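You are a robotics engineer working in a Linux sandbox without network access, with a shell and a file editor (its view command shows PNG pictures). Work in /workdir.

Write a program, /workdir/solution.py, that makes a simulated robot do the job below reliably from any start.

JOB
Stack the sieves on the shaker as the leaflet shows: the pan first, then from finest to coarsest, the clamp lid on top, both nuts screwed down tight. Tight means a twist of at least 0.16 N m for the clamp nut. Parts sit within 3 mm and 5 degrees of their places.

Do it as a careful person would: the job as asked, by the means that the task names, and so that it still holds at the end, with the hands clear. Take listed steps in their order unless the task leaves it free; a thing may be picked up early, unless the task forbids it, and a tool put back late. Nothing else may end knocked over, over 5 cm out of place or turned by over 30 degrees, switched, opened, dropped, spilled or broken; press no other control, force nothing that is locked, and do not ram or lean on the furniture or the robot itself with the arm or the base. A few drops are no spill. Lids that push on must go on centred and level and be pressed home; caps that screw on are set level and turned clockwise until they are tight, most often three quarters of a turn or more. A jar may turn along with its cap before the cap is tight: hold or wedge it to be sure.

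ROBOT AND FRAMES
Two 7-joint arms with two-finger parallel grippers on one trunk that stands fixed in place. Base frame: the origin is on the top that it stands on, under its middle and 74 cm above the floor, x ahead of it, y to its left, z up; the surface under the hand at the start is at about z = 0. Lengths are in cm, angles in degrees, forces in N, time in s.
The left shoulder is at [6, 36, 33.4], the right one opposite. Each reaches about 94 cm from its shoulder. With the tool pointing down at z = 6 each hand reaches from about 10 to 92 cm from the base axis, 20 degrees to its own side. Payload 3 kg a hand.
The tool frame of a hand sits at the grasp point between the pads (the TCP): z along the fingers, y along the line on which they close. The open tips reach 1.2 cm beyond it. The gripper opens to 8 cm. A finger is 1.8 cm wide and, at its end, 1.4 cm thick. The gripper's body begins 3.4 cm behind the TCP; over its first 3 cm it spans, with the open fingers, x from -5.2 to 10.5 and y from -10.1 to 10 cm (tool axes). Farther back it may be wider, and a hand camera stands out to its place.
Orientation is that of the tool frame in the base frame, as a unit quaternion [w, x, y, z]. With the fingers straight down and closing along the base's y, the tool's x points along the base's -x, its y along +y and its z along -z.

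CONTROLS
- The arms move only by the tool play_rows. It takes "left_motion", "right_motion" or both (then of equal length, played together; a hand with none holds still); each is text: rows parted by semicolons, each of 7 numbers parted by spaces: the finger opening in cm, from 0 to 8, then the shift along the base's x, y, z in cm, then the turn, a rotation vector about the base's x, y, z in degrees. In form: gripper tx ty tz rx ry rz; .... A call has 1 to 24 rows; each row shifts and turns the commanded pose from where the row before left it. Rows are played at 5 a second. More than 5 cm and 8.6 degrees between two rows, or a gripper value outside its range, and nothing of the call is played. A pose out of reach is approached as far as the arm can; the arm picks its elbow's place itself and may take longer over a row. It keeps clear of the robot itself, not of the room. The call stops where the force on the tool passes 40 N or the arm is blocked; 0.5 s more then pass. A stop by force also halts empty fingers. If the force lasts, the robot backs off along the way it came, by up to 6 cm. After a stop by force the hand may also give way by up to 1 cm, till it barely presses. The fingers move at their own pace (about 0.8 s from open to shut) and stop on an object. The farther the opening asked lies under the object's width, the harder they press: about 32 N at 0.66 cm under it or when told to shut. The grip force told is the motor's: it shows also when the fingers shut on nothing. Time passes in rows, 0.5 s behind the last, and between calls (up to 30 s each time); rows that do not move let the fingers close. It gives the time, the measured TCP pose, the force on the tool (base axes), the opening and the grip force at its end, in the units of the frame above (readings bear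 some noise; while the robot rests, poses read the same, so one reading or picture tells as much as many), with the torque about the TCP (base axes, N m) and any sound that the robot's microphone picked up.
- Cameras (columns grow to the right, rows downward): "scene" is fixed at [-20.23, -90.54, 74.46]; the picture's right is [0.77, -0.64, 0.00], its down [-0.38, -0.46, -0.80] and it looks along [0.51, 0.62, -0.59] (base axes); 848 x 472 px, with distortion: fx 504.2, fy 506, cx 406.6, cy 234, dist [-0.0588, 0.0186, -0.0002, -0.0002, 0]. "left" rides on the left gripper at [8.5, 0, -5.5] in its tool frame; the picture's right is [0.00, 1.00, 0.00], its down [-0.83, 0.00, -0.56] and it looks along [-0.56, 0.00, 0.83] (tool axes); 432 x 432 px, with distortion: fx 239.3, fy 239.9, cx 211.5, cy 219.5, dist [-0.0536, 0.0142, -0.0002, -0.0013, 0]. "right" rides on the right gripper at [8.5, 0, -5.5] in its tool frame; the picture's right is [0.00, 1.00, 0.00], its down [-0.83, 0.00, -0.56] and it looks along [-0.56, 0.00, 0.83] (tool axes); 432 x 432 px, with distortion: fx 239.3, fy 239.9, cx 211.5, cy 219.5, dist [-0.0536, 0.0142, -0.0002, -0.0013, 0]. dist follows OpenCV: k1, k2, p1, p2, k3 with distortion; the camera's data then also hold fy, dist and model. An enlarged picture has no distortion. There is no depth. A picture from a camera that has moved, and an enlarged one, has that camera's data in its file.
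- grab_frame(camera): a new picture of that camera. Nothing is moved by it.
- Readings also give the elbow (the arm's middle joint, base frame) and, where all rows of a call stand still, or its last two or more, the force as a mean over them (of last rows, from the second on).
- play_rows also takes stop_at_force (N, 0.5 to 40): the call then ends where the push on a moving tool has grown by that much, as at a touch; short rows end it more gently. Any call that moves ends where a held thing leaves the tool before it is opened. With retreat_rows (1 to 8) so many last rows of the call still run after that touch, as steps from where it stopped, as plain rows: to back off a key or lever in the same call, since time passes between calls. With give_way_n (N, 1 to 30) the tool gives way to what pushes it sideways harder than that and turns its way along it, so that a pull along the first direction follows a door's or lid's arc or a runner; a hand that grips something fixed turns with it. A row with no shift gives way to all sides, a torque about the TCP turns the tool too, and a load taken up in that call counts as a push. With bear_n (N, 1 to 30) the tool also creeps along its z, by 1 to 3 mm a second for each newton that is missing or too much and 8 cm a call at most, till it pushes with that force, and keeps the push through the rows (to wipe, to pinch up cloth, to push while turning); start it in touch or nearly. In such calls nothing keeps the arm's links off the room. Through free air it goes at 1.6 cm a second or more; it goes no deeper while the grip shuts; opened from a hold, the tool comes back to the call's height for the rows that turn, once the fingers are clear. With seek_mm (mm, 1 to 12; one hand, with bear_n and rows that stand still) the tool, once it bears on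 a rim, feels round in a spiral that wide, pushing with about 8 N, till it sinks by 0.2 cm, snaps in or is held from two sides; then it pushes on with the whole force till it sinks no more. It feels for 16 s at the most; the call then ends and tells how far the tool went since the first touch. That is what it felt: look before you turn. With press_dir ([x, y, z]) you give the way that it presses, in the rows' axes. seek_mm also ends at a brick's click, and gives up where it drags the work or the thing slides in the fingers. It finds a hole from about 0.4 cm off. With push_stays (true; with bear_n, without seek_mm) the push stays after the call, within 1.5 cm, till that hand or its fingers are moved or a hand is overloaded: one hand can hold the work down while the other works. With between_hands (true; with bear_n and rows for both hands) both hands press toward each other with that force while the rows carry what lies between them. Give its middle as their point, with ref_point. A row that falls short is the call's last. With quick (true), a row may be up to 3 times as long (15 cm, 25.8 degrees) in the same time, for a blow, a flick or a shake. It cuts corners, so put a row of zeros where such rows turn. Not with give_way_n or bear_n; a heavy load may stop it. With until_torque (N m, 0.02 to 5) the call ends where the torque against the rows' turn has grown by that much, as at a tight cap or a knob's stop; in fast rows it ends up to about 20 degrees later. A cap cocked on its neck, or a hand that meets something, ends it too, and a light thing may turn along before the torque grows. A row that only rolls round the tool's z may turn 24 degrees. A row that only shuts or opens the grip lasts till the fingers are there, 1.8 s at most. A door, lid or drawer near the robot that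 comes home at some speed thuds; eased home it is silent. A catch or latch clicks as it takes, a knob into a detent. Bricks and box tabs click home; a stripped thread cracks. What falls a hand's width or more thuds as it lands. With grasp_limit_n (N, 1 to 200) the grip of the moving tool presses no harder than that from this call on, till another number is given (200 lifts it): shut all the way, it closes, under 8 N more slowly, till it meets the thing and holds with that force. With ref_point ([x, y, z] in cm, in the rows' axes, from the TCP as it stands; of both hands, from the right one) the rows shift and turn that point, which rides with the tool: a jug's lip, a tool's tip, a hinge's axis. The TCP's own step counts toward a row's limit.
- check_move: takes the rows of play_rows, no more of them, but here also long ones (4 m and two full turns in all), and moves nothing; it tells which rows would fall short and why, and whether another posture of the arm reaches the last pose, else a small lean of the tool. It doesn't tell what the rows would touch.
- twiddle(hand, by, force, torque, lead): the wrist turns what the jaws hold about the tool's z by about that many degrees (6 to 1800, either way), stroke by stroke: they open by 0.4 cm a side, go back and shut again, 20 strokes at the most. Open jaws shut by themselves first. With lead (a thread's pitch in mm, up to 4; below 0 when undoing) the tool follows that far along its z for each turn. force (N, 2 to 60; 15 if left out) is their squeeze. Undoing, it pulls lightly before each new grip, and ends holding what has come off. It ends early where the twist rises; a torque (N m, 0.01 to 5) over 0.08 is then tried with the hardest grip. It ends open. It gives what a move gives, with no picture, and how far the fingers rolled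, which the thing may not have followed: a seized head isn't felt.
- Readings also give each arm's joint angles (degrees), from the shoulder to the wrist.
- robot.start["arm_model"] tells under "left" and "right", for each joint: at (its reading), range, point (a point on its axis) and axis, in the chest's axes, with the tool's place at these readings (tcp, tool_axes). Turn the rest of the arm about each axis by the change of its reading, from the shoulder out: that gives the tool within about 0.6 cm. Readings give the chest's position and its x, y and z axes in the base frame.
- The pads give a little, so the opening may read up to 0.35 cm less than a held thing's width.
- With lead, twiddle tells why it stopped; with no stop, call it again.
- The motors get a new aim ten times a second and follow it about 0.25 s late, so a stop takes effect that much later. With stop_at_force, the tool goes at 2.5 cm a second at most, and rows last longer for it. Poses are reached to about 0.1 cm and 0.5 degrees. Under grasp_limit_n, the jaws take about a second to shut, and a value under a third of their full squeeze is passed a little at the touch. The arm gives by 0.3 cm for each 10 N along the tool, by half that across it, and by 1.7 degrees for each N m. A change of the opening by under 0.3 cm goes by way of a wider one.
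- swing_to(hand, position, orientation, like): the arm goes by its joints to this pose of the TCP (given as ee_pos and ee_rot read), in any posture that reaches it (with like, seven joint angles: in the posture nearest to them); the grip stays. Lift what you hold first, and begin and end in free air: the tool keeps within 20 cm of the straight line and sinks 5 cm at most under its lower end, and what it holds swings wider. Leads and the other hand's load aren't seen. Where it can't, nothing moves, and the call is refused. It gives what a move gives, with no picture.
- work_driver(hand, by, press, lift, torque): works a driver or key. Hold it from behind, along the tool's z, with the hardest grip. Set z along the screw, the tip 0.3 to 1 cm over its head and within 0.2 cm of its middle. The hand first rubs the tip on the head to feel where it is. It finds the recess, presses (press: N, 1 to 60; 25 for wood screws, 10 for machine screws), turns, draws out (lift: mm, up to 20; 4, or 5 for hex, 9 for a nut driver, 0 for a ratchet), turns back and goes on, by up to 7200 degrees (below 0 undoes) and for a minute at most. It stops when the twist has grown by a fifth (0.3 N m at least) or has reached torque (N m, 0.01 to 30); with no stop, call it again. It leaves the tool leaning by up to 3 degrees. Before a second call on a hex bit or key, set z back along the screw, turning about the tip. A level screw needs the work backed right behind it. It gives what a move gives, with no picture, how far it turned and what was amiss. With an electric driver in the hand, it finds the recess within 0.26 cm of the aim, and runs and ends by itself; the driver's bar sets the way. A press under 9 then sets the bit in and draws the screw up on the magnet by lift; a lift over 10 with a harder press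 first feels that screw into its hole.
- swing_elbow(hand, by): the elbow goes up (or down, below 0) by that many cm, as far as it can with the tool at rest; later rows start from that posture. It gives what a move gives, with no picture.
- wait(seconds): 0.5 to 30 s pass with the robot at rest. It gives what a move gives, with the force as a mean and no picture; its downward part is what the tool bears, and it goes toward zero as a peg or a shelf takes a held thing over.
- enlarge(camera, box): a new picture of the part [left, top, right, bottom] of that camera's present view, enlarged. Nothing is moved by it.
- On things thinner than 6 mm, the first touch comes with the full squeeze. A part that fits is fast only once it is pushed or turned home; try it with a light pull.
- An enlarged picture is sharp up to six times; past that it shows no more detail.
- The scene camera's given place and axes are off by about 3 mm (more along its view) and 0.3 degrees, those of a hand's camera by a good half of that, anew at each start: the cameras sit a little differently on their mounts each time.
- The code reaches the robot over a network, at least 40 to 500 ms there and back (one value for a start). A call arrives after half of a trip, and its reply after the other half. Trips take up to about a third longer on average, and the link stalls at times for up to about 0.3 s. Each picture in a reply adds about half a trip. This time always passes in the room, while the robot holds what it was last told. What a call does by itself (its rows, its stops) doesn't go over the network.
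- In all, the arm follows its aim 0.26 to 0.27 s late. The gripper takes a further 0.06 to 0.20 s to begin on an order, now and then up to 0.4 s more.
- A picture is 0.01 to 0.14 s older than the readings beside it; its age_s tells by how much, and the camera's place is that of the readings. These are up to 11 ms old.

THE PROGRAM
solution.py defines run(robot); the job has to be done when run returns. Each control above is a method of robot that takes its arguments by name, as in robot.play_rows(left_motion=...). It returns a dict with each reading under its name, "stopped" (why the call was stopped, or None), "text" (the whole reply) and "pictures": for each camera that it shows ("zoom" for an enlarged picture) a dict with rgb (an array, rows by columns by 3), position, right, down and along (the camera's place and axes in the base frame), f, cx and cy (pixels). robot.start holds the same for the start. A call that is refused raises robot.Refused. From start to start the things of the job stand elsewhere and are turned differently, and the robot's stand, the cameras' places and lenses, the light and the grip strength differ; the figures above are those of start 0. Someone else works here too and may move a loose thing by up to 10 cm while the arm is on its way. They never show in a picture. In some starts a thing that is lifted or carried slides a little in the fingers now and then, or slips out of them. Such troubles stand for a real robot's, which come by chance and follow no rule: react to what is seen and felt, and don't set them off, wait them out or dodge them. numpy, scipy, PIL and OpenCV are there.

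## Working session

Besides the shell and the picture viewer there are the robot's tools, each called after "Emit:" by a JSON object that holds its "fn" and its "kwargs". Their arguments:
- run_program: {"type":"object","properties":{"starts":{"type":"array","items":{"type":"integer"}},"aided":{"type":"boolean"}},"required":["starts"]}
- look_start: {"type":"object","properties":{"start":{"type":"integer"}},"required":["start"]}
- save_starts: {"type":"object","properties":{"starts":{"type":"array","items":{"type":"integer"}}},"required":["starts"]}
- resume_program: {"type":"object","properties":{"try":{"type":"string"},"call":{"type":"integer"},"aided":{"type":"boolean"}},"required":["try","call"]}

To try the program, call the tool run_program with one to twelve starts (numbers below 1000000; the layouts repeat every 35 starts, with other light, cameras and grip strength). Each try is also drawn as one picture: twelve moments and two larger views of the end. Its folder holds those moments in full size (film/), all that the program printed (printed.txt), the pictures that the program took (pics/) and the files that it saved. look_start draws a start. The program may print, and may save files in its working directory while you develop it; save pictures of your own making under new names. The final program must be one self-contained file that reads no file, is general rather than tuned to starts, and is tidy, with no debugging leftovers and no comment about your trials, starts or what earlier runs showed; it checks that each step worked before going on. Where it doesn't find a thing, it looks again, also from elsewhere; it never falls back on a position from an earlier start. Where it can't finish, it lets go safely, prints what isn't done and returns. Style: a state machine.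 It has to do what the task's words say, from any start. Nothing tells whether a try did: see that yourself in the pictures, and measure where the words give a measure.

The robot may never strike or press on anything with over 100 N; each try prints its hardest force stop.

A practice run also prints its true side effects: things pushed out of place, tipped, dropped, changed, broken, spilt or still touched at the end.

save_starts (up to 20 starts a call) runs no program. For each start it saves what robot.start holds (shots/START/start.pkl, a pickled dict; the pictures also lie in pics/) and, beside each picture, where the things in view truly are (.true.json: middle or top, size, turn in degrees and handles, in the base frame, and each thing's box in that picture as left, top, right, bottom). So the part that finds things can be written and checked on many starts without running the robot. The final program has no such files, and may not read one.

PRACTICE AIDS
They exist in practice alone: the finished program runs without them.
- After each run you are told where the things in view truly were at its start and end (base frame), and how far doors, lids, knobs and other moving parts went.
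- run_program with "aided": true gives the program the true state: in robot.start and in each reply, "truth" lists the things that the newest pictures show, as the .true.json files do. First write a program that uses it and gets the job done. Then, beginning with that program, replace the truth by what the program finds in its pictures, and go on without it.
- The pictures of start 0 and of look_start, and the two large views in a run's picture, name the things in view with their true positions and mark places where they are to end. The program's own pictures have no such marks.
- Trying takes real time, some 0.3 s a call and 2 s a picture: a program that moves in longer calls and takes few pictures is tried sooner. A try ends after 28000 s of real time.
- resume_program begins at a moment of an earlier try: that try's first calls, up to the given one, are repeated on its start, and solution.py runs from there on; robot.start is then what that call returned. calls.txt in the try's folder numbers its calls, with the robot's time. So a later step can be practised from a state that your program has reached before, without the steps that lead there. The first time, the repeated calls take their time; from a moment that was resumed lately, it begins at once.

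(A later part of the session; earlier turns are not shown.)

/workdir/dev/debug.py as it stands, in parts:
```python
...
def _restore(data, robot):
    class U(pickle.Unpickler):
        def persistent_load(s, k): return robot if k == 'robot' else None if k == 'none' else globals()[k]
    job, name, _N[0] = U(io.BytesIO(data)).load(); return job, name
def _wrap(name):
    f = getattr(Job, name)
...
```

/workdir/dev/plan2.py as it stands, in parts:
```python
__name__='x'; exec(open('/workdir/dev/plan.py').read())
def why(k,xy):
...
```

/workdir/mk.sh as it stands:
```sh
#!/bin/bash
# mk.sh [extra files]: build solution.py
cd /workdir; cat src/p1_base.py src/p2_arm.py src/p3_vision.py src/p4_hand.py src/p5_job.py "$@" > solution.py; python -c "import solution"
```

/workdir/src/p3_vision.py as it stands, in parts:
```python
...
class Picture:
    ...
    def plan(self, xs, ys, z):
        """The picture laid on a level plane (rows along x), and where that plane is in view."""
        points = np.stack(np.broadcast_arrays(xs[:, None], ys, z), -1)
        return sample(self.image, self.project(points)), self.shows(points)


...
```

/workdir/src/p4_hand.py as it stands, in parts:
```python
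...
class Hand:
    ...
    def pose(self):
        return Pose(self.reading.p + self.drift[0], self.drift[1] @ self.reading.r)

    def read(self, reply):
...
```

```bash
cd /workdir && sed -n 1,330p src/p5_job.py
```

```text
# ---------------------------------------------------------------- how each kind of thing is handled
@dataclass(eq=False)
class Kind:
    name: str
    shape: Shape
    count: int              # how many of them the job needs
    circle: tuple           # radius and height of the circle by which it is spotted
    period: float           # the turn after which it looks the same; 0 if it is round
    grips: list             # its possible poses in the frame of an upright tool
    leans: tuple            # how the tool may lean, about its closing line, to put it in its place
    opening: float          # of the fingers, before and after the grip
    width: tuple            # the range of openings at which the fingers hold it
    balls: list             # (x, y, z, radius): they cover it


WALL_R = 5.12               # where flat pads on either side of a sieve's wall have their middle
RIM_BALLS = [[x, y, z, 2.3] for x, y, z, *_ in loop(3.6, 1.9, 10)]
SIEVES = Kind("sieve", PAN, 5, (WALL_R, SIEVE_H), 0,
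              [Pose(np.array([0, y, 2.9]), DOWN) for y in (WALL_R, -WALL_R)], (0, 22),
              3.0, (0.12, 0.9), RIM_BALLS)
LIDS = Kind("lid", LID, 1, (WALL_R, LID_DISC_Z), 180, [Pose(3.5 * Z, DOWN)], (0, 22),
            5.0, (1.6, 2.5), RIM_BALLS + [[x, 0, 1.5, 1.6] for x in (-9, -7, 7, 9)])
NUT_GRIP_Z = 1.9
NUTS = Kind("nut", NUT, 2, (NUT_R, NUT_H), 72,
            [Pose(NUT_GRIP_Z * Z, rot_z(yaw) @ DOWN) for yaw in (0, 180)], (0,),
            5.5, (3.0, 4.1), [[0, 0, 1, 2.2]])
KINDS = [SIEVES, LIDS, NUTS]


@dataclass(eq=False)
class Thing:
    kind: Kind
    pose: Pose
    pitch: float = 0.0      # of a sieve's mesh; 0 for the pan

    @property
    def shape(self):
        return SIEVE if self.pitch else self.kind.shape

    @property
    def name(self):
        if self.kind is not SIEVES:
            return self.kind.name
        return f"sieve with wires {10 * self.pitch:.1f} mm apart" if self.pitch else "pan"

    def balls(self, grip):
        """Balls in the tool's frame that cover it when it is held like this."""
        balls = np.array(self.kind.balls)
        return np.c_[grip(balls[:, :3]), balls[:, 3]]


@dataclass
class Plan:
    hand: Hand
    grip: Pose              # the thing in the tool's frame
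    pick: Pose              # the thing on the table, turned to suit the grip
    place: Pose             # the thing in its place
    pick_q: np.ndarray      # the arm's postures above both
    place_q: np.ndarray
    final: bool             # False if the place is only a better spot on the table


class State(Enum):
    """Each state is carried out by the method of Job that its value names."""
    SURVEY = "survey"
    CALIBRATE = "calibrate"
    INSPECT = "inspect"
    CHOOSE = "choose"
    APPROACH = "approach"
    GRASP = "grasp"
    CARRY = "carry"
    SET_DOWN = "set_down"
    SEAT = "seat"
    START_NUT = "start_nut"
    REACH_NUT = "reach_nut"
    SCREW = "screw"
    RELEASE = "release"
    CHECK = "check"
    RECOVER = "recover"
    REVIEW = "review"
    ABANDON = "abandon"
    PARK = "park"
    DONE = "done"


STEPS = ["the pan", "the finest sieve", "the second sieve", "the third sieve", "the coarsest sieve",
         "the lid", "the first nut", "the second nut"]
PATIENCE = 8                # troubles in a row after which the job is given up
EASY = 3.6                  # a plan that costs less is taken without looking for a better one
HOVER, LOW_HOVER = 9.0, 3.5     # how far above its grip the hand looks at a thing
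OVER_RODS = ROD_Z + 3.0     # the height of a carried thing's underside above the shaker
STACK_STEP = SIEVE_H - SKIRT_H
PAN_Z = RING_Z - SKIRT_H
NUT_HOME_Z = PAN_Z + SIEVES.count * STACK_STEP + BAR_Z
TIGHT = 0.3                 # N m: well over the 0.16 that counts as tight
PROBES = np.vstack([np.zeros((2, 2)), loop(0.1, 0, 5)[:, :2], loop(0.2, 0, 8)[:, :2]])
SURVEY_VIEWS = [("left", 43, 12), ("left", 43, 42), ("right", 43, -12), ("right", 43, -40)]
CALIBRATION_VIEWS = [(-45, 10), (0, 34), (45, 0), (90, 34), (135, 10), (90, -15), (45, 45)]


# ---------------------------------------------------------------- the job
class Job:
    def __init__(self, robot):
        self.robot = robot
        self.hands = {name: Hand(robot, name) for name in ("left", "right")}
        self.shaker = self.leaflet = None
        self.right_limit = -53.0
        self.loose, self.placed = [], []
        self.thing = self.plan = self.hand = None
        self.grip = None                # the held thing in the tool's frame
        self.first_nut = None           # with its plan; it is tried again after the second
        self.troubles = 0

    def run(self, state=State.SURVEY):
        while state is not State.DONE:
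            try:
                state = getattr(self, state.value)()
            except (Trouble, self.robot.Refused) as trouble:
                print(f"{state.name}: {trouble}")
                self.troubles += 1
                if self.troubles <= PATIENCE + 2:
                    state = State.RECOVER
                else:
                    state = State.ABANDON if self.troubles == PATIENCE + 3 else State.DONE
        rest = STEPS[len(self.placed):]
        print("Not done: " + ", ".join(rest) if rest else "The stack is built and clamped.")

    # ------------------------------------------------------------ what is where
    def obstacles(self, hand, without=None):
        found = Obstacles(self.right_limit)
        found.cylinder((-0.5, 0), 5, 7)                         # the mast: foot, bracket and pole
        found.box(Pose.upright(-2, 0), (9.7, 2.7, 9))
        found.box(Pose(np.array([-10.0, 0, 50]), rot_y(-13)), (3, 3, 45))
        for other in self.hands.values():
            if other is not hand:
                found.cylinder(other.arm.shoulder, 10, 75)
                found.box(Pose(other.arm.shoulder, np.eye(3)), (8, 15, 9))
        if self.shaker is None or self.leaflet is None:
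            found.box(Pose.upright(55, 0), (35, 50, LEAFLET_TOP[1]))
            return found
        shaker = hand.shaker or self.shaker
        found.box(shaker, (*HOUSING_HALF, HOUSING_Z))
        found.box(shaker, (*DECK_HALF, DECK_Z))
        found.cylinder(shaker.p, RING_R[1], RING_Z + STACK_STEP * min(SIEVES.count, len(self.placed)))
        for y in (ROD_Y, -ROD_Y):
            found.cylinder(shaker([0, y, 0]), ROD_R, ROD_Z)
        if len(self.placed) > SIEVES.count:
            found.box(shaker.raised(ROD_Z - 1), (2, ROD_Y + 2, 1.6))
        back, height = LEAFLET_TOP
        face = Pose(np.array([back, 0, height]) / 2, rot_y(np.degrees(np.arctan2(back, height))))
        found.box(self.leaflet * face, (0.5, LEAFLET_HALF + 1, norm(face.p)))
        found.box(self.leaflet * Pose.upright(back + 2, 0), (2, LEAFLET_HALF + 1, height))
        for thing in self.loose:
            if thing is without:
                continue
            if thing.kind is NUTS:
                found.cylinder(thing.pose.p, NUT_R + NUT_LOBE, NUT_H)
            elif thing.kind is SIEVES:
                found.cylinder(thing.pose.p, SIEVE_R, SIEVE_H)
            else:
                found.cylinder(thing.pose.p, SIEVE_R, LID_DISC_Z)
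                found.box(thing.pose, (ROD_Y + BAR_HALF, BAR_HALF, BAR_Z))
                found.box(thing.pose, (*KNOB_HALF, KNOB_Z))
        return found

    def missing(self, kind):
        return kind.count - sum(thing.kind is kind for thing in self.loose + self.placed)

    def all_found(self):
        return self.shaker and self.leaflet and not any(map(self.missing, KINDS))

    def target(self, hand):
        """Where the next thing belongs, and the turns about z in which it may be put there."""
        level = len(self.placed)
        if level <= SIEVES.count:
            pose = hand.shaker * Pose.upright(0, 0, PAN_Z + STACK_STEP * level)
            return pose, np.arange(0, 360, 10) if level < SIEVES.count else (90, -90)
        side = 1 if level == SIEVES.count + 1 else -1
        return hand.shaker * Pose.upright(0, side * ROD_Y, ROD_Z), np.arange(0, 360, 20)

    def near_shaker(self, point):
        return self.shaker is not None and norm((point - self.shaker.p)[:2]) < 14 and point[2] > DECK_Z

    # ------------------------------------------------------------ looking
    def take(self, hand):
        """Makes this hand the working one; the other waits out of the way."""
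        for other in sorted(self.hands.values(), key=lambda other: other is not self.hand):
            if other is not hand and norm(other.q - Arm.PARKED) > 20:
                self.hand = other
                other.swing(Arm.PARKED, self.obstacles(other))
        self.hand = hand

    def viewpoint(self, hand, position, turn):
        """The posture that puts the camera at the position, and its cost; or None, inf."""
        pose = Pose(position - turn @ CAMERA.p, turn)
        return hand.arm.best_posture(pose, self.obstacles(hand), finger_balls(8), gap=3)

    def view_from(self, hand, q):
        self.take(hand)
        if hand.order < 8:
            hand.set_fingers(8)
        hand.swing(q, self.obstacles(hand))
        return hand.look()

    def views_of(self, point, distance, count, pitches=(22, 45)):
        """Looks at a point from so many sides in turn; yields the hand that is looking."""
        options, used = [], []
        for hand, yaw, pitch in itertools.product(self.hands.values(), range(0, 360, 40), pitches):
            turn = rot_z(yaw + 17 * self.troubles) @ rot_y(pitch) @ DOWN
            position = point - distance * turn @ SIGHT
            if self.obstacles(hand).room(np.linspace(position, point, 30)[:-8]).min() > 0:
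                q, cost = self.viewpoint(hand, position, turn)
                if q is not None:
                    options.append((cost + 1.0 * (hand is not self.hand), hand, q, position))
        for _, hand, q, position in sorted(options, key=lambda option: option[0]):
            if len(used) < count and all(norm(position - old) > distance / 4 for old in used):
                used.append(position)
                self.view_from(hand, q)
                yield hand

    def taken(self, spot, radius):
        """Whether something that is known already stands in the way of a thing at the spot."""
        if self.shaker and (abs(self.shaker.inverse()(spot)[:2]) < HOUSING_HALF).all():
            return True
        return any(norm((thing.pose.p - spot)[:2]) < radius + thing.kind.circle[0] - 1.5
                   for thing in self.loose)

    def identify(self, hand, shape, spot, height, period):
        """The pose of the shape whose circle was seen at the spot, if a close-up confirms it."""
        guess = Pose.upright(*at_height(hand.view, spot, height)[:2])
        guess = search(shape, guess, hand.view, (0.6, 0.6, 0, 0, 0, period / 2))
        outline = guess(loop(shape.size * 0.8, shape.middle)[:, :3])
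        if score(shape, guess, hand.view) < 0.5 or hand.view.shows(outline).mean() < 0.8:
            return None
        pose, quality = locate(shape, guess, hand.close_up(shape, guess), 0.4, period / 30)
        return pose if quality > 0.66 else None

    def scan(self, hand):
        """Notes the things of the job that the hand's last view shows."""
        spots = round_spots(hand.view, WALL_R, SIEVE_H, 0.2)
        for spot in spots:
            self.shaker = self.shaker or self.identify(hand, SHAKER, spot, RING_Z, 180)
        for kind in KINDS:
            radius, height = kind.circle
            for spot in round_spots(hand.view, radius, height, 0.15) if kind is NUTS else spots:
                if self.missing(kind) and not self.taken(spot, radius):
                    pose = self.identify(hand, kind.shape, spot, height, kind.period)
                    if pose and not self.taken(pose.p, radius):
                        self.loose.append(Thing(kind, pose))
                        self.right_limit = min(self.right_limit, pose.p[1] - 16)

    def aim(self):
        """Looks at the thing that the hand is above, and corrects the plan's pick."""
        thing, plan, hand = self.thing, self.plan, self.hand
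        picture = hand.look()
        if thing.kind is NUTS:
            picture = hand.zoom(plan.pick([0, 0, 1]), 3.5)
        pose, quality = locate(thing.shape, plan.pick, picture, 0.9, 4 if thing.kind.period else 0)
        if quality < 0.5:
            raise Trouble(f"the {thing.name} is not where it was")
        thing.pose = plan.pick = pose
        return pose * plan.grip.inverse()

    def holding(self):
        return self.grip is not None and self.thing.kind.width[0] < self.hand.opening < self.thing.kind.width[1]

    def feel_grip(self):
        """Checks that the thing is in the fingers and measures how it lies there."""
        hand, thing = self.hand, self.thing
        picture = hand.look()
        if not self.holding():
            raise Trouble(f"the {thing.name} is not in the fingers")
        pose, quality = fit(thing.shape, picture.tool * self.grip, picture, (0.5, 0.1, 0.8, 0, 6, 0),
                            (0.3, 0.1, 0.5, 1, 5, 1), picture.tool)
        grip = picture.tool.inverse() * pose
        if quality > 0.45 and thing.kind is not NUTS:       # a nut is too small to tell its depth
            self.grip = grip
        off = self.plan.grip * grip.inverse()
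        if self.plan.final and (quality < 0.45 or norm(off.p) > 1.1 or norm(rot_vector(off.r)[:2]) > 7):
            raise Trouble(f"the {thing.name} does not lie in the fingers as it should")

    def see_nut(self, picture, rod, height):
        """The pose of a nut at about this height on the rod, or None."""
        pose, quality = fit(NUT, Pose.upright(*rod.p[:2], height), picture,
                            (0.08, 0.08, 0.8, 0, 0, 36), (0.05, 0.05, 0.5, 0.5, 0.5, 10))
        return pose if quality > 0.45 else None

    def see_seated(self, picture, place):
        """Whether the picture shows the present sieve or lid level and home in its place."""
        pose, quality = fit(self.thing.shape, place, picture, (0.25, 0.25, 0, 0, 0, 0), (0.2, 0.2, 0.1, 1, 1, 1))
        return quality > 0.5 and pose.tilt < 2.5 and norm(pose.p - place.p) < 0.35

    # ------------------------------------------------------------ planning
    def best_way_down(self, hand, poses, rise, obstacles, opening):
        """Of the tool poses, the one that the arm can come down on most easily: its index, its
        cost and the posture at the top of the way."""
        arm, extra = hand.arm, finger_balls(opening)
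        heights = np.linspace(0, rise, 2 + int(rise / 6))[1:]
        best = None, np.inf, None
        for index, pose in enumerate(poses):
            q, cost = arm.best_posture(pose, obstacles, extra, gap=0.5)
            for height in heights:
                if cost < best[1]:
                    q = arm.nearest(pose.raised(height), q)
                    room = -1 if q is None else arm.clearance(q, obstacles, extra)
                    cost += np.inf if room < 0.5 else (arm.strain(q) + 0.4 * max(0, 4 - room)) / len(heights)
            if cost < best[1]:
                best = index, cost, q
        return best

    def best_place(self, hand, grip, spot):
        """The present thing's pose in its place, or else at the spot, with the cost and posture."""
        target, turns = (spot, np.arange(0, 360, 20)) if spot else self.target(hand)
        places = [target.turned(yaw) for yaw in turns]
        index, cost, q = self.best_way_down(
            hand, [pose * grip.inverse() for pose in places], HOVER if spot else OVER_RODS - target.p[2],
            self.obstacles(hand, without=self.thing), self.thing.kind.opening)
        return None if index is None else places[index], cost, q

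    def plans(self, lean, spot):
        """Ways, with their costs, to take the present thing to its place, or else to the spot."""
        thing, kind = self.thing, self.thing.kind
        picks = [thing.pose.turned(yaw) for yaw in np.arange(0, 360, kind.period or 15)]
        for hand, grip in itertools.product(self.hands.values(), kind.grips):
            grip = Pose(np.zeros(3), rot_y(-lean)) * grip
            index, cost, pick_q = self.best_way_down(
                hand, [pose * grip.inverse() for pose in picks], HOVER,
                self.obstacles(hand, without=thing), kind.opening)
```

```bash
cd /workdir && sed -n 331,640p src/p5_job.py
```

```text
            place, place_cost, place_q = (None,) * 3 if index is None else self.best_place(hand, grip, spot)
            if place:
                yield (cost + place_cost + 0.3 * (hand is not self.hand) + abs(lean) / 30,
                       Plan(hand, grip, picks[index], place, pick_q, place_q, spot is None))

    def best_plan(self, leans, spot=None):
        """The cheapest plan for which there is a way from pick to place, or None."""
        options = []
        for lean in leans:
            options = sorted([*options, *self.plans(lean, spot)], key=lambda option: option[0])
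            while options and (options[0][0] < EASY or lean == leans[-1]):
                _, plan = options.pop(0)
                extra = [*finger_balls(0), *self.thing.balls(plan.grip)]
                obstacles = self.obstacles(plan.hand, without=self.thing)
                if plan.hand.arm.route(plan.pick_q, plan.place_q, obstacles, extra, CARRY_TILT) is not None:
                    return plan
        return None

    def free_spots(self, point):
        """Roomy spots on the table for the present thing, the nearest to the point first."""
        spots = np.array(list(itertools.product(range(20, 52, 4), range(-40, 44, 4), [0.0])))
        room = np.min([self.obstacles(hand, without=self.thing).room(spots + z * Z)
                       for hand in self.hands.values() for z in (1, 10, 20)], 0)
        spots = spots[room > self.thing.shape.size + 4]
        return [Pose.upright(*spot) for spot in spots[np.argsort(norm(spots - point))]]

    # ------------------------------------------------------------ moving what is held
    def enter(self, place, mouth):
        """Lowers the held thing past the height above its place at which a fit begins.  Where it
        comes down on an edge, it is lifted and tried a little to the side."""
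        hand = self.hand
        for aside in PROBES:
            aim = place * Pose.upright(*aside)
            hand.settle(aim.raised(mouth + 0.3) * self.grip.inverse())
            hand.move(aim.raised(mouth - 0.55) * self.grip.inverse(), pace=0.2, stop_at_force=5)
            self.feel_grip()
            pose = hand.pose * self.grip
            if pose.p[2] + SKIRT_R * np.radians(pose.tilt) < place.p[2] + mouth - 0.25:
                return
        raise Trouble(f"the {self.thing.name} does not go in")

    def let_go(self, rise):
        hand = self.hand
        hand.set_fingers(max(hand.order, self.thing.kind.opening))
        self.grip = None
        hand.go(hand.pose.raised(3), stop_at_force=6)
        hand.go(hand.pose.raised(max(0, rise - 3)))

    def done_with_thing(self):
        if self.thing not in self.placed:
            self.loose = [thing for thing in self.loose if thing is not self.thing]
            self.placed.append(self.thing)
        self.troubles = 0
        return State.CHOOSE

    # ------------------------------------------------------------ the states
    def survey(self):
        """Finds the shaker, the leaflet and all loose things; first from high up, then closer."""
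        last = self.thing.pose.p if self.thing else np.array([30.0, 0, 0])
        self.loose, self.thing, views = [], None, []
        for name, x, y in SURVEY_VIEWS:
            hand, shift = self.hands[name], 4 * np.sin(2.0 * self.troubles)
            q, _ = self.viewpoint(hand, np.array([x + shift, y + shift, 55]), rot_y(30) @ DOWN)
            if q is not None:
                views.append(self.view_from(hand, q))
                self.scan(hand)
        self.leaflet = self.leaflet or find_leaflet(views)
        if self.shaker is None or self.leaflet is None:
            raise Trouble("the shaker or the leaflet was not found")
        tiles = np.array(list(itertools.product((12, 34, 56), range(-55, 60, 22), [0.0])))
        for tile in tiles[np.argsort(norm(tiles - last))]:
            for hand in [] if self.all_found() else self.views_of(tile, 38, 1):
                self.scan(hand)
        if not self.all_found():
            raise Trouble("not found: " + ", ".join(kind.name for kind in KINDS if self.missing(kind)))
        return State.CALIBRATE

    def calibrate(self):
        """Measures each camera's place on its hand, and where that hand finds the shaker."""
        for hand in sorted(self.hands.values(), key=lambda hand: hand is not self.hand):
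            if hand.shaker:
                continue
            views = []
            for yaw, pitch in CALIBRATION_VIEWS:
                turn = rot_z(hand.arm.side * yaw + 10 * self.troubles) @ rot_y(pitch) @ DOWN
                q, _ = self.viewpoint(hand, self.shaker([0, 0, 8]) - 41 * turn @ SIGHT, turn)
                if q is None or len(views) == 5:
                    continue
                self.view_from(hand, q)
                whole = hand.close_up(SHAKER, self.shaker)
                pose = search(SHAKER, self.shaker, whole, (0.8, 0.8, 0.6, 0, 0, 1))
                tips = [hand.zoom(tip, 2.5) for tip in pose([[0, y, ROD_Z - 1] for y in (ROD_Y, -ROD_Y)])
                        if hand.view.shows(tip)]
                pose = refine(SHAKER, pose, [whole, *tips], (2, 2, 2, 0.3, 0.3, 5))
                if score(SHAKER, pose, whole) > 0.6:
                    views.append((whole.given, whole.camera.inverse() * pose))
            mount, shaker, error = calibrate(views, self.shaker)
            if len(views) < 4 or error > 0.06:
                raise Trouble(f"the {hand.name} camera's views of the shaker disagree")
            hand.mount, hand.shaker = mount, shaker
        return State.INSPECT

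    def inspect(self):
        """Measures the mesh of each loose sieve from close by."""
        sieves = [thing for thing in self.loose if thing.kind is SIEVES]
        for thing in sorted(sieves, key=lambda thing: thing.pose.p[1] * self.hand.arm.side):
            for hand in self.views_of(thing.pose.p, 30, 3):
                pose, quality = locate(PAN, thing.pose, hand.view, 0.9, 0)
                if quality > 0.55:
                    thing.pose, thing.pitch = pose, mesh_pitch(hand.zoom(pose.p + Z, 3.2), pose)
                    break
            else:
                raise Trouble("a sieve is not where it was")
        pitches = np.array([thing.pitch for thing in self.placed if thing.kind is SIEVES]
                           + sorted(thing.pitch for thing in sieves))
        if pitches[0] > 0 or (pitches[1:] <= 1.4 * pitches[:-1]).any():
            raise Trouble("the meshes could not be told apart")
        return State.CHOOSE

    def choose(self):
        """Picks the next thing and plans its way; if need be, by way of a better spot."""
        if self.troubles > PATIENCE:
            return State.PARK
        if not self.loose:
            if not self.first_nut:
                return State.PARK
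            (self.thing, self.plan), self.first_nut = self.first_nut, None
            return State.REACH_NUT
        self.thing = min(self.loose, key=lambda thing: (KINDS.index(thing.kind), thing.pitch))
        self.plan = self.best_plan(self.thing.kind.leans)
        for spot in [] if self.plan else self.free_spots(self.thing.pose.p)[::3]:
            self.plan = self.best_plan((0, 22, -20, 35), spot)
            if self.plan:
                break
        if not self.plan:
            raise Trouble(f"neither arm can take the {self.thing.name} to its place")
        return State.APPROACH

    def approach(self):
        hand = self.plan.hand
        self.take(hand)
        hand.swing(self.plan.pick_q, self.obstacles(hand))
        tool = self.aim()
        hand.order = self.thing.kind.opening
        hand.go(tool.raised(LOW_HOVER), stop_at_force=8)
        return State.GRASP

    def grasp(self):
        hand, tool = self.hand, self.aim()
        hand.settle(tool.raised(LOW_HOVER), 0.2)
        hand.go(tool, pace=0.3, stop_at_force=5)
        hand.settle(tool, 0.08)
        hand.set_fingers(0)
        self.grip = hand.pose.inverse() * self.plan.pick
        self.feel_grip()
        hand.go(tool.raised(HOVER), pace=1.0)
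        self.feel_grip()
        return State.CARRY

    def carry(self):
        hand = self.hand
        hand.swing(self.plan.place_q, self.obstacles(hand, without=self.thing), self.thing.balls(self.grip))
        self.feel_grip()
        if not self.plan.final:
            return State.SET_DOWN
        return State.START_NUT if self.thing.kind is NUTS else State.SEAT

    def set_down(self):
        hand, place = self.hand, self.plan.place
        hand.go(place.raised(2.0) * self.grip.inverse(), stop_at_force=6)
        hand.move(place.raised(-0.3) * self.grip.inverse(), pace=0.2, stop_at_force=4)
        self.thing.pose = place
        self.let_go(HOVER)
        return State.CHOOSE

    def seat(self):
        """Nests a sieve in the one below, or slides the lid over the rods and into the top one."""
        hand, place = self.hand, self.plan.place
        mouths = [SKIRT_H] if self.thing.kind is SIEVES else [ROD_Z - LID_DISC_Z - place.p[2], SKIRT_H]
        hand.go(place.raised(OVER_RODS - place.p[2]) * self.grip.inverse())
        hand.go(place.raised(mouths[0] + 1.5) * self.grip.inverse(), stop_at_force=8)
        self.feel_grip()
        for mouth in mouths:
            self.enter(place, mouth)
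        hand.settle(place.raised(0.25) * self.grip.inverse())       # draws the stack onto the axis
        hand.move(place.raised(-0.1) * self.grip.inverse(), pace=0.15, stop_at_force=4)
        return State.RELEASE

    def start_nut(self):
        """Feels the nut onto the tip of its rod."""
        hand, place = self.hand, self.plan.place
        hand.go(place.raised(1.5) * self.grip.inverse(), stop_at_force=6)
        self.feel_grip()
        for width in (3, 5):
            hand.settle(place.raised(0.5) * self.grip.inverse())
            hand.play(np.zeros((6, 6)), bear_n=4, seek_mm=width)
            self.thing.pose = hand.pose * self.grip
            if self.thing.pose.p[2] < ROD_Z - 0.35:
                self.grip = None
                return State.SCREW
        raise Trouble("the nut does not go onto its rod")

    def reach_nut(self):
        """Brings the open fingers round a nut that is on its rod."""
        hand, rod = self.plan.hand, self.plan.place
        self.view_from(hand, self.plan.place_q)
        pose = self.see_nut(hand.view, rod, NUT_HOME_Z + 0.5)
        if not pose:
            raise Trouble("the nut is not on its rod")
        self.thing.pose, hand.order = pose, NUTS.opening
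        tool = Pose(np.r_[rod.p[:2], pose.p[2] + NUT_GRIP_Z], (rod * self.plan.grip.inverse()).r)
        hand.settle(tool.raised(LOW_HOVER), 0.2)
        hand.go(tool, pace=0.3, stop_at_force=5)
        hand.settle(tool, 0.08)
        return State.SCREW

    def screw(self):
        """Turns the nut until it is down on the lid and the twist has risen to TIGHT."""
        hand, rod = self.hand, self.plan.place
        for _ in range(7):
            stopped = hand.twiddle(1800, TIGHT)
            pose = self.see_nut(hand.look(), rod, hand.pose.p[2] - NUT_GRIP_Z)
            if not pose:
                raise Trouble("the nut is not on its rod")
            self.thing.pose = pose
            if stopped and "torque asked" in stopped and pose.p[2] < NUT_HOME_Z + 0.35:
                return State.RELEASE
            hand.go(Pose(np.r_[rod.p[:2], pose.p[2] + NUT_GRIP_Z], hand.pose.r), stop_at_force=8)
            if stopped and pose.p[2] > ROD_Z - 1.0:       # jammed at the start of the thread
                hand.twiddle(-180, TIGHT)
        raise Trouble("the nut does not come tight")

    def release(self):
        self.let_go(OVER_RODS + 4 - self.hand.pose.p[2])
        return State.CHECK

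    def check(self):
        """Looks whether the thing stayed home when the hand let go."""
        hand, thing, place = self.hand, self.thing, self.plan.place
        hand.set_fingers(8)
        picture = hand.look()
        if thing.kind is NUTS:
            pose = self.see_nut(picture, place, NUT_HOME_Z)
            home = pose and pose.p[2] < NUT_HOME_Z + 0.35
            if home and len(self.placed) == SIEVES.count + 1:
                self.first_nut = thing, self.plan
        else:
            home = self.see_seated(picture, place)
        if not home:
            raise Trouble(f"the {thing.name} is not seen in its place")
        return self.done_with_thing()

    def recover(self):
        """Gets the hand clear; then it puts down what it holds, or looks where the thing is."""
        hand, thing = self.hand, self.thing
        if hand is None:
            return State.SURVEY if self.troubles <= PATIENCE else State.PARK
        hand.wait()
        if not self.holding():
            self.grip = None
            if hand.order < 3:
                hand.set_fingers(thing.kind.opening)
        at_shaker = self.near_shaker(hand.pose.p)
        rise = (OVER_RODS + 4 if at_shaker else HOVER + 4) - hand.pose.p[2]
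        if rise > 0:
            hand.move(hand.pose.raised(rise), pace=1.0, stop_at_force=15)
        if self.holding():
            for spot in self.free_spots(hand.pose.p * [1, 1, 0])[self.troubles - 1::2]:
                place, _, q = self.best_place(hand, self.grip, spot)
                if place:
                    self.plan = Plan(hand, self.grip, thing.pose, place, hand.q, q, False)
                    return State.CARRY
            raise Trouble(f"there is no room to put the {thing.name} down")
        if self.troubles > PATIENCE:
            return State.PARK
        return State.REVIEW if at_shaker and thing and self.plan and self.plan.final else State.SURVEY

    def review(self):
        """Looks from other sides whether the thing is in its place after all."""
        thing = self.thing
        for hand in self.views_of(self.plan.place.p + 2 * Z, 30, 3, pitches=(0, 60)):
            place = hand.shaker * self.plan.hand.shaker.inverse() * self.plan.place
            if thing.kind is NUTS:
                if self.see_nut(hand.zoom(place.p, 3.5), place, NUT_HOME_Z + 0.5):
                    return State.REACH_NUT
            elif self.see_seated(hand.close_up(thing.shape, place), place):
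                return self.done_with_thing()
        return State.SURVEY

    def abandon(self):
        """The last resort: what is held goes straight down until it rests, and is let go."""
        if self.holding():
            self.hand.move(self.hand.pose.raised(-self.hand.pose.p[2]), stop_at_force=4)
            self.let_go(HOVER)
        return State.PARK

    def park(self):
        self.take(None)
        return State.DONE


def run(robot):
    Job(robot).run()
```

```bash
cd /workdir && python - <<'E'
s=open('dev/plan.py').read()
s=s.replace("    return job\ndef level","    job.right_limit=min([job.right_limit]+[t.pose.p[1]-16 for t in job.loose])\n    return job\ndef level")
open('dev/plan.py','w').write(s)
E
python dev/plan.py 0 8 34; ./mk.sh dev/debug.py && rm -f log.txt; ls runs | tail -5
```

```text
0 l r r r* l r r
8 r r r* r r* l r r
34 l l r r r22 l r* r
027_start5
027_start6
027_start7
027_start8
027_start9
```

Emit:
{"fn": "run_program", "kwargs": {"starts": [1,7,11]}}

```text
start 1: the program ran to its end; ended at 1005 s after 520 calls; force stops 0; side effects: none; picture: runs/028_start1/film.png
truly, at the start (base frame, cm): sieve pan middle [22.6, -5.8, 1.9], turned -95.0 degrees; finest sieve middle [18.5, 51.1, 1.9], turned -80.0 degrees; fine sieve middle [37.6, -12.4, 1.9], turned -55.0 degrees; coarse sieve middle [18.4, 23.3, 1.9], turned -46.0 degrees; coarsest sieve middle [20.9, -24.9, 1.9], turned 92.0 degrees; clamp lid middle [36.5, 47.0, 2.1], turned -90.0 degrees; clamp nut middle [47.6, 1.3, 1.0], turned -125.0 degrees; clamp nut middle [51.3, -26.2, 1.0], turned 109.0 degrees; leaflet middle [67.1, 14.3, 13.3], turned -91.0 degrees
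truly, at the end (base frame, cm): sieve pan middle [35.1, 14.9, 7.2], turned -43.0 degrees; finest sieve middle [35.1, 15.0, 10.2], turned 164.0 degrees; fine sieve middle [35.1, 15.1, 13.2], turned 159.0 degrees; coarse sieve middle [35.0, 15.0, 16.2], turned 43.0 degrees; coarsest sieve middle [34.9, 15.0, 19.2], turned 14.0 degrees; clamp lid middle [35.0, 15.0, 22.4], turned 90.0 degrees; clamp nut middle [34.8, 23.7, 23.4], turned -151.0 degrees; clamp nut middle [34.9, 6.3, 23.4], turned 136.0 degrees
The stack is built and clamped.

start 7: the program ran to its end; ended at 1145 s after 501 calls; force stops 0; side effects: none; picture: runs/028_start7/film.png
truly, at the start (base frame, cm): sieve pan middle [15.7, -9.5, 1.9], turned -137.0 degrees; finest sieve middle [29.8, 49.0, 1.9], turned -169.0 degrees; fine sieve middle [53.2, -28.1, 1.9], turned -179.0 degrees; coarse sieve middle [25.2, 24.1, 1.9], turned 0.0 degrees; coarsest sieve middle [29.4, -39.2, 1.9], turned 118.0 degrees; clamp lid middle [47.2, 42.6, 2.1], turned -87.0 degrees; clamp nut middle [43.1, -22.6, 1.0], turned -51.0 degrees; clamp nut middle [46.1, -10.3, 1.0], turned 106.0 degrees; leaflet middle [67.1, 1.9, 13.3], turned -90.0 degrees
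truly, at the end (base frame, cm): sieve pan middle [35.0, 5.0, 7.2], turned 8.0 degrees; finest sieve middle [35.0, 5.0, 10.2], turned 42.0 degrees; fine sieve middle [34.9, 5.1, 13.2], turned 140.0 degrees; coarse sieve middle [35.0, 5.1, 16.2], turned 124.0 degrees; coarsest sieve middle [35.0, 5.0, 19.2], turned -134.0 degrees; clamp lid middle [35.0, 4.9, 22.4], turned -90.0 degrees; clamp nut middle [35.1, 13.6, 23.4], turned -64.0 degrees; clamp nut middle [35.1, -3.6, 23.4], turned 64.0 degrees
The stack is built and clamped.

start 11: the program ran to its end; ended at 1579 s after 780 calls; force stops 0; side effects: none; picture: runs/028_start11/film.png
truly, at the start (base frame, cm): sieve pan middle [26.2, -13.3, 1.9], turned 31.0 degrees; finest sieve middle [23.5, 38.4, 1.9], turned 85.0 degrees; fine sieve middle [54.1, -18.5, 1.9], turned -175.0 degrees; coarse sieve middle [10.0, 17.9, 1.9], turned 48.0 degrees; coarsest sieve middle [32.2, -32.7, 1.9], turned 172.0 degrees; clamp lid middle [40.7, 34.5, 2.1], turned 89.0 degrees; clamp nut middle [11.0, -9.1, 1.0], turned -153.0 degrees; clamp nut middle [44.4, 3.4, 1.0], turned 50.0 degrees; leaflet middle [60.0, 15.3, 13.3], turned -87.0 degrees
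truly, at the end (base frame, cm): sieve pan middle [30.0, 5.0, 7.2], turned -99.0 degrees; finest sieve middle [30.1, 5.0, 10.2], turned 46.0 degrees; fine sieve middle [30.1, 5.0, 13.2], turned -111.0 degrees; coarse sieve middle [30.0, 5.0, 16.2], turned 114.0 degrees; coarsest sieve middle [30.0, 5.0, 19.2], turned -19.0 degrees; clamp lid middle [30.1, 5.0, 22.4], turned -90.0 degrees; clamp nut middle [30.0, -4.0, 23.4], turned -77.0 degrees; clamp nut middle [30.2, 13.8, 23.4], turned -7.0 degrees
GRASP: the pan is not where it was
INSPECT: the right arm finds no free way
GRASP: the right hand did not get through: the held thing left the tool
INSPECT: the right arm finds no free way
The stack is built and clamped.
```

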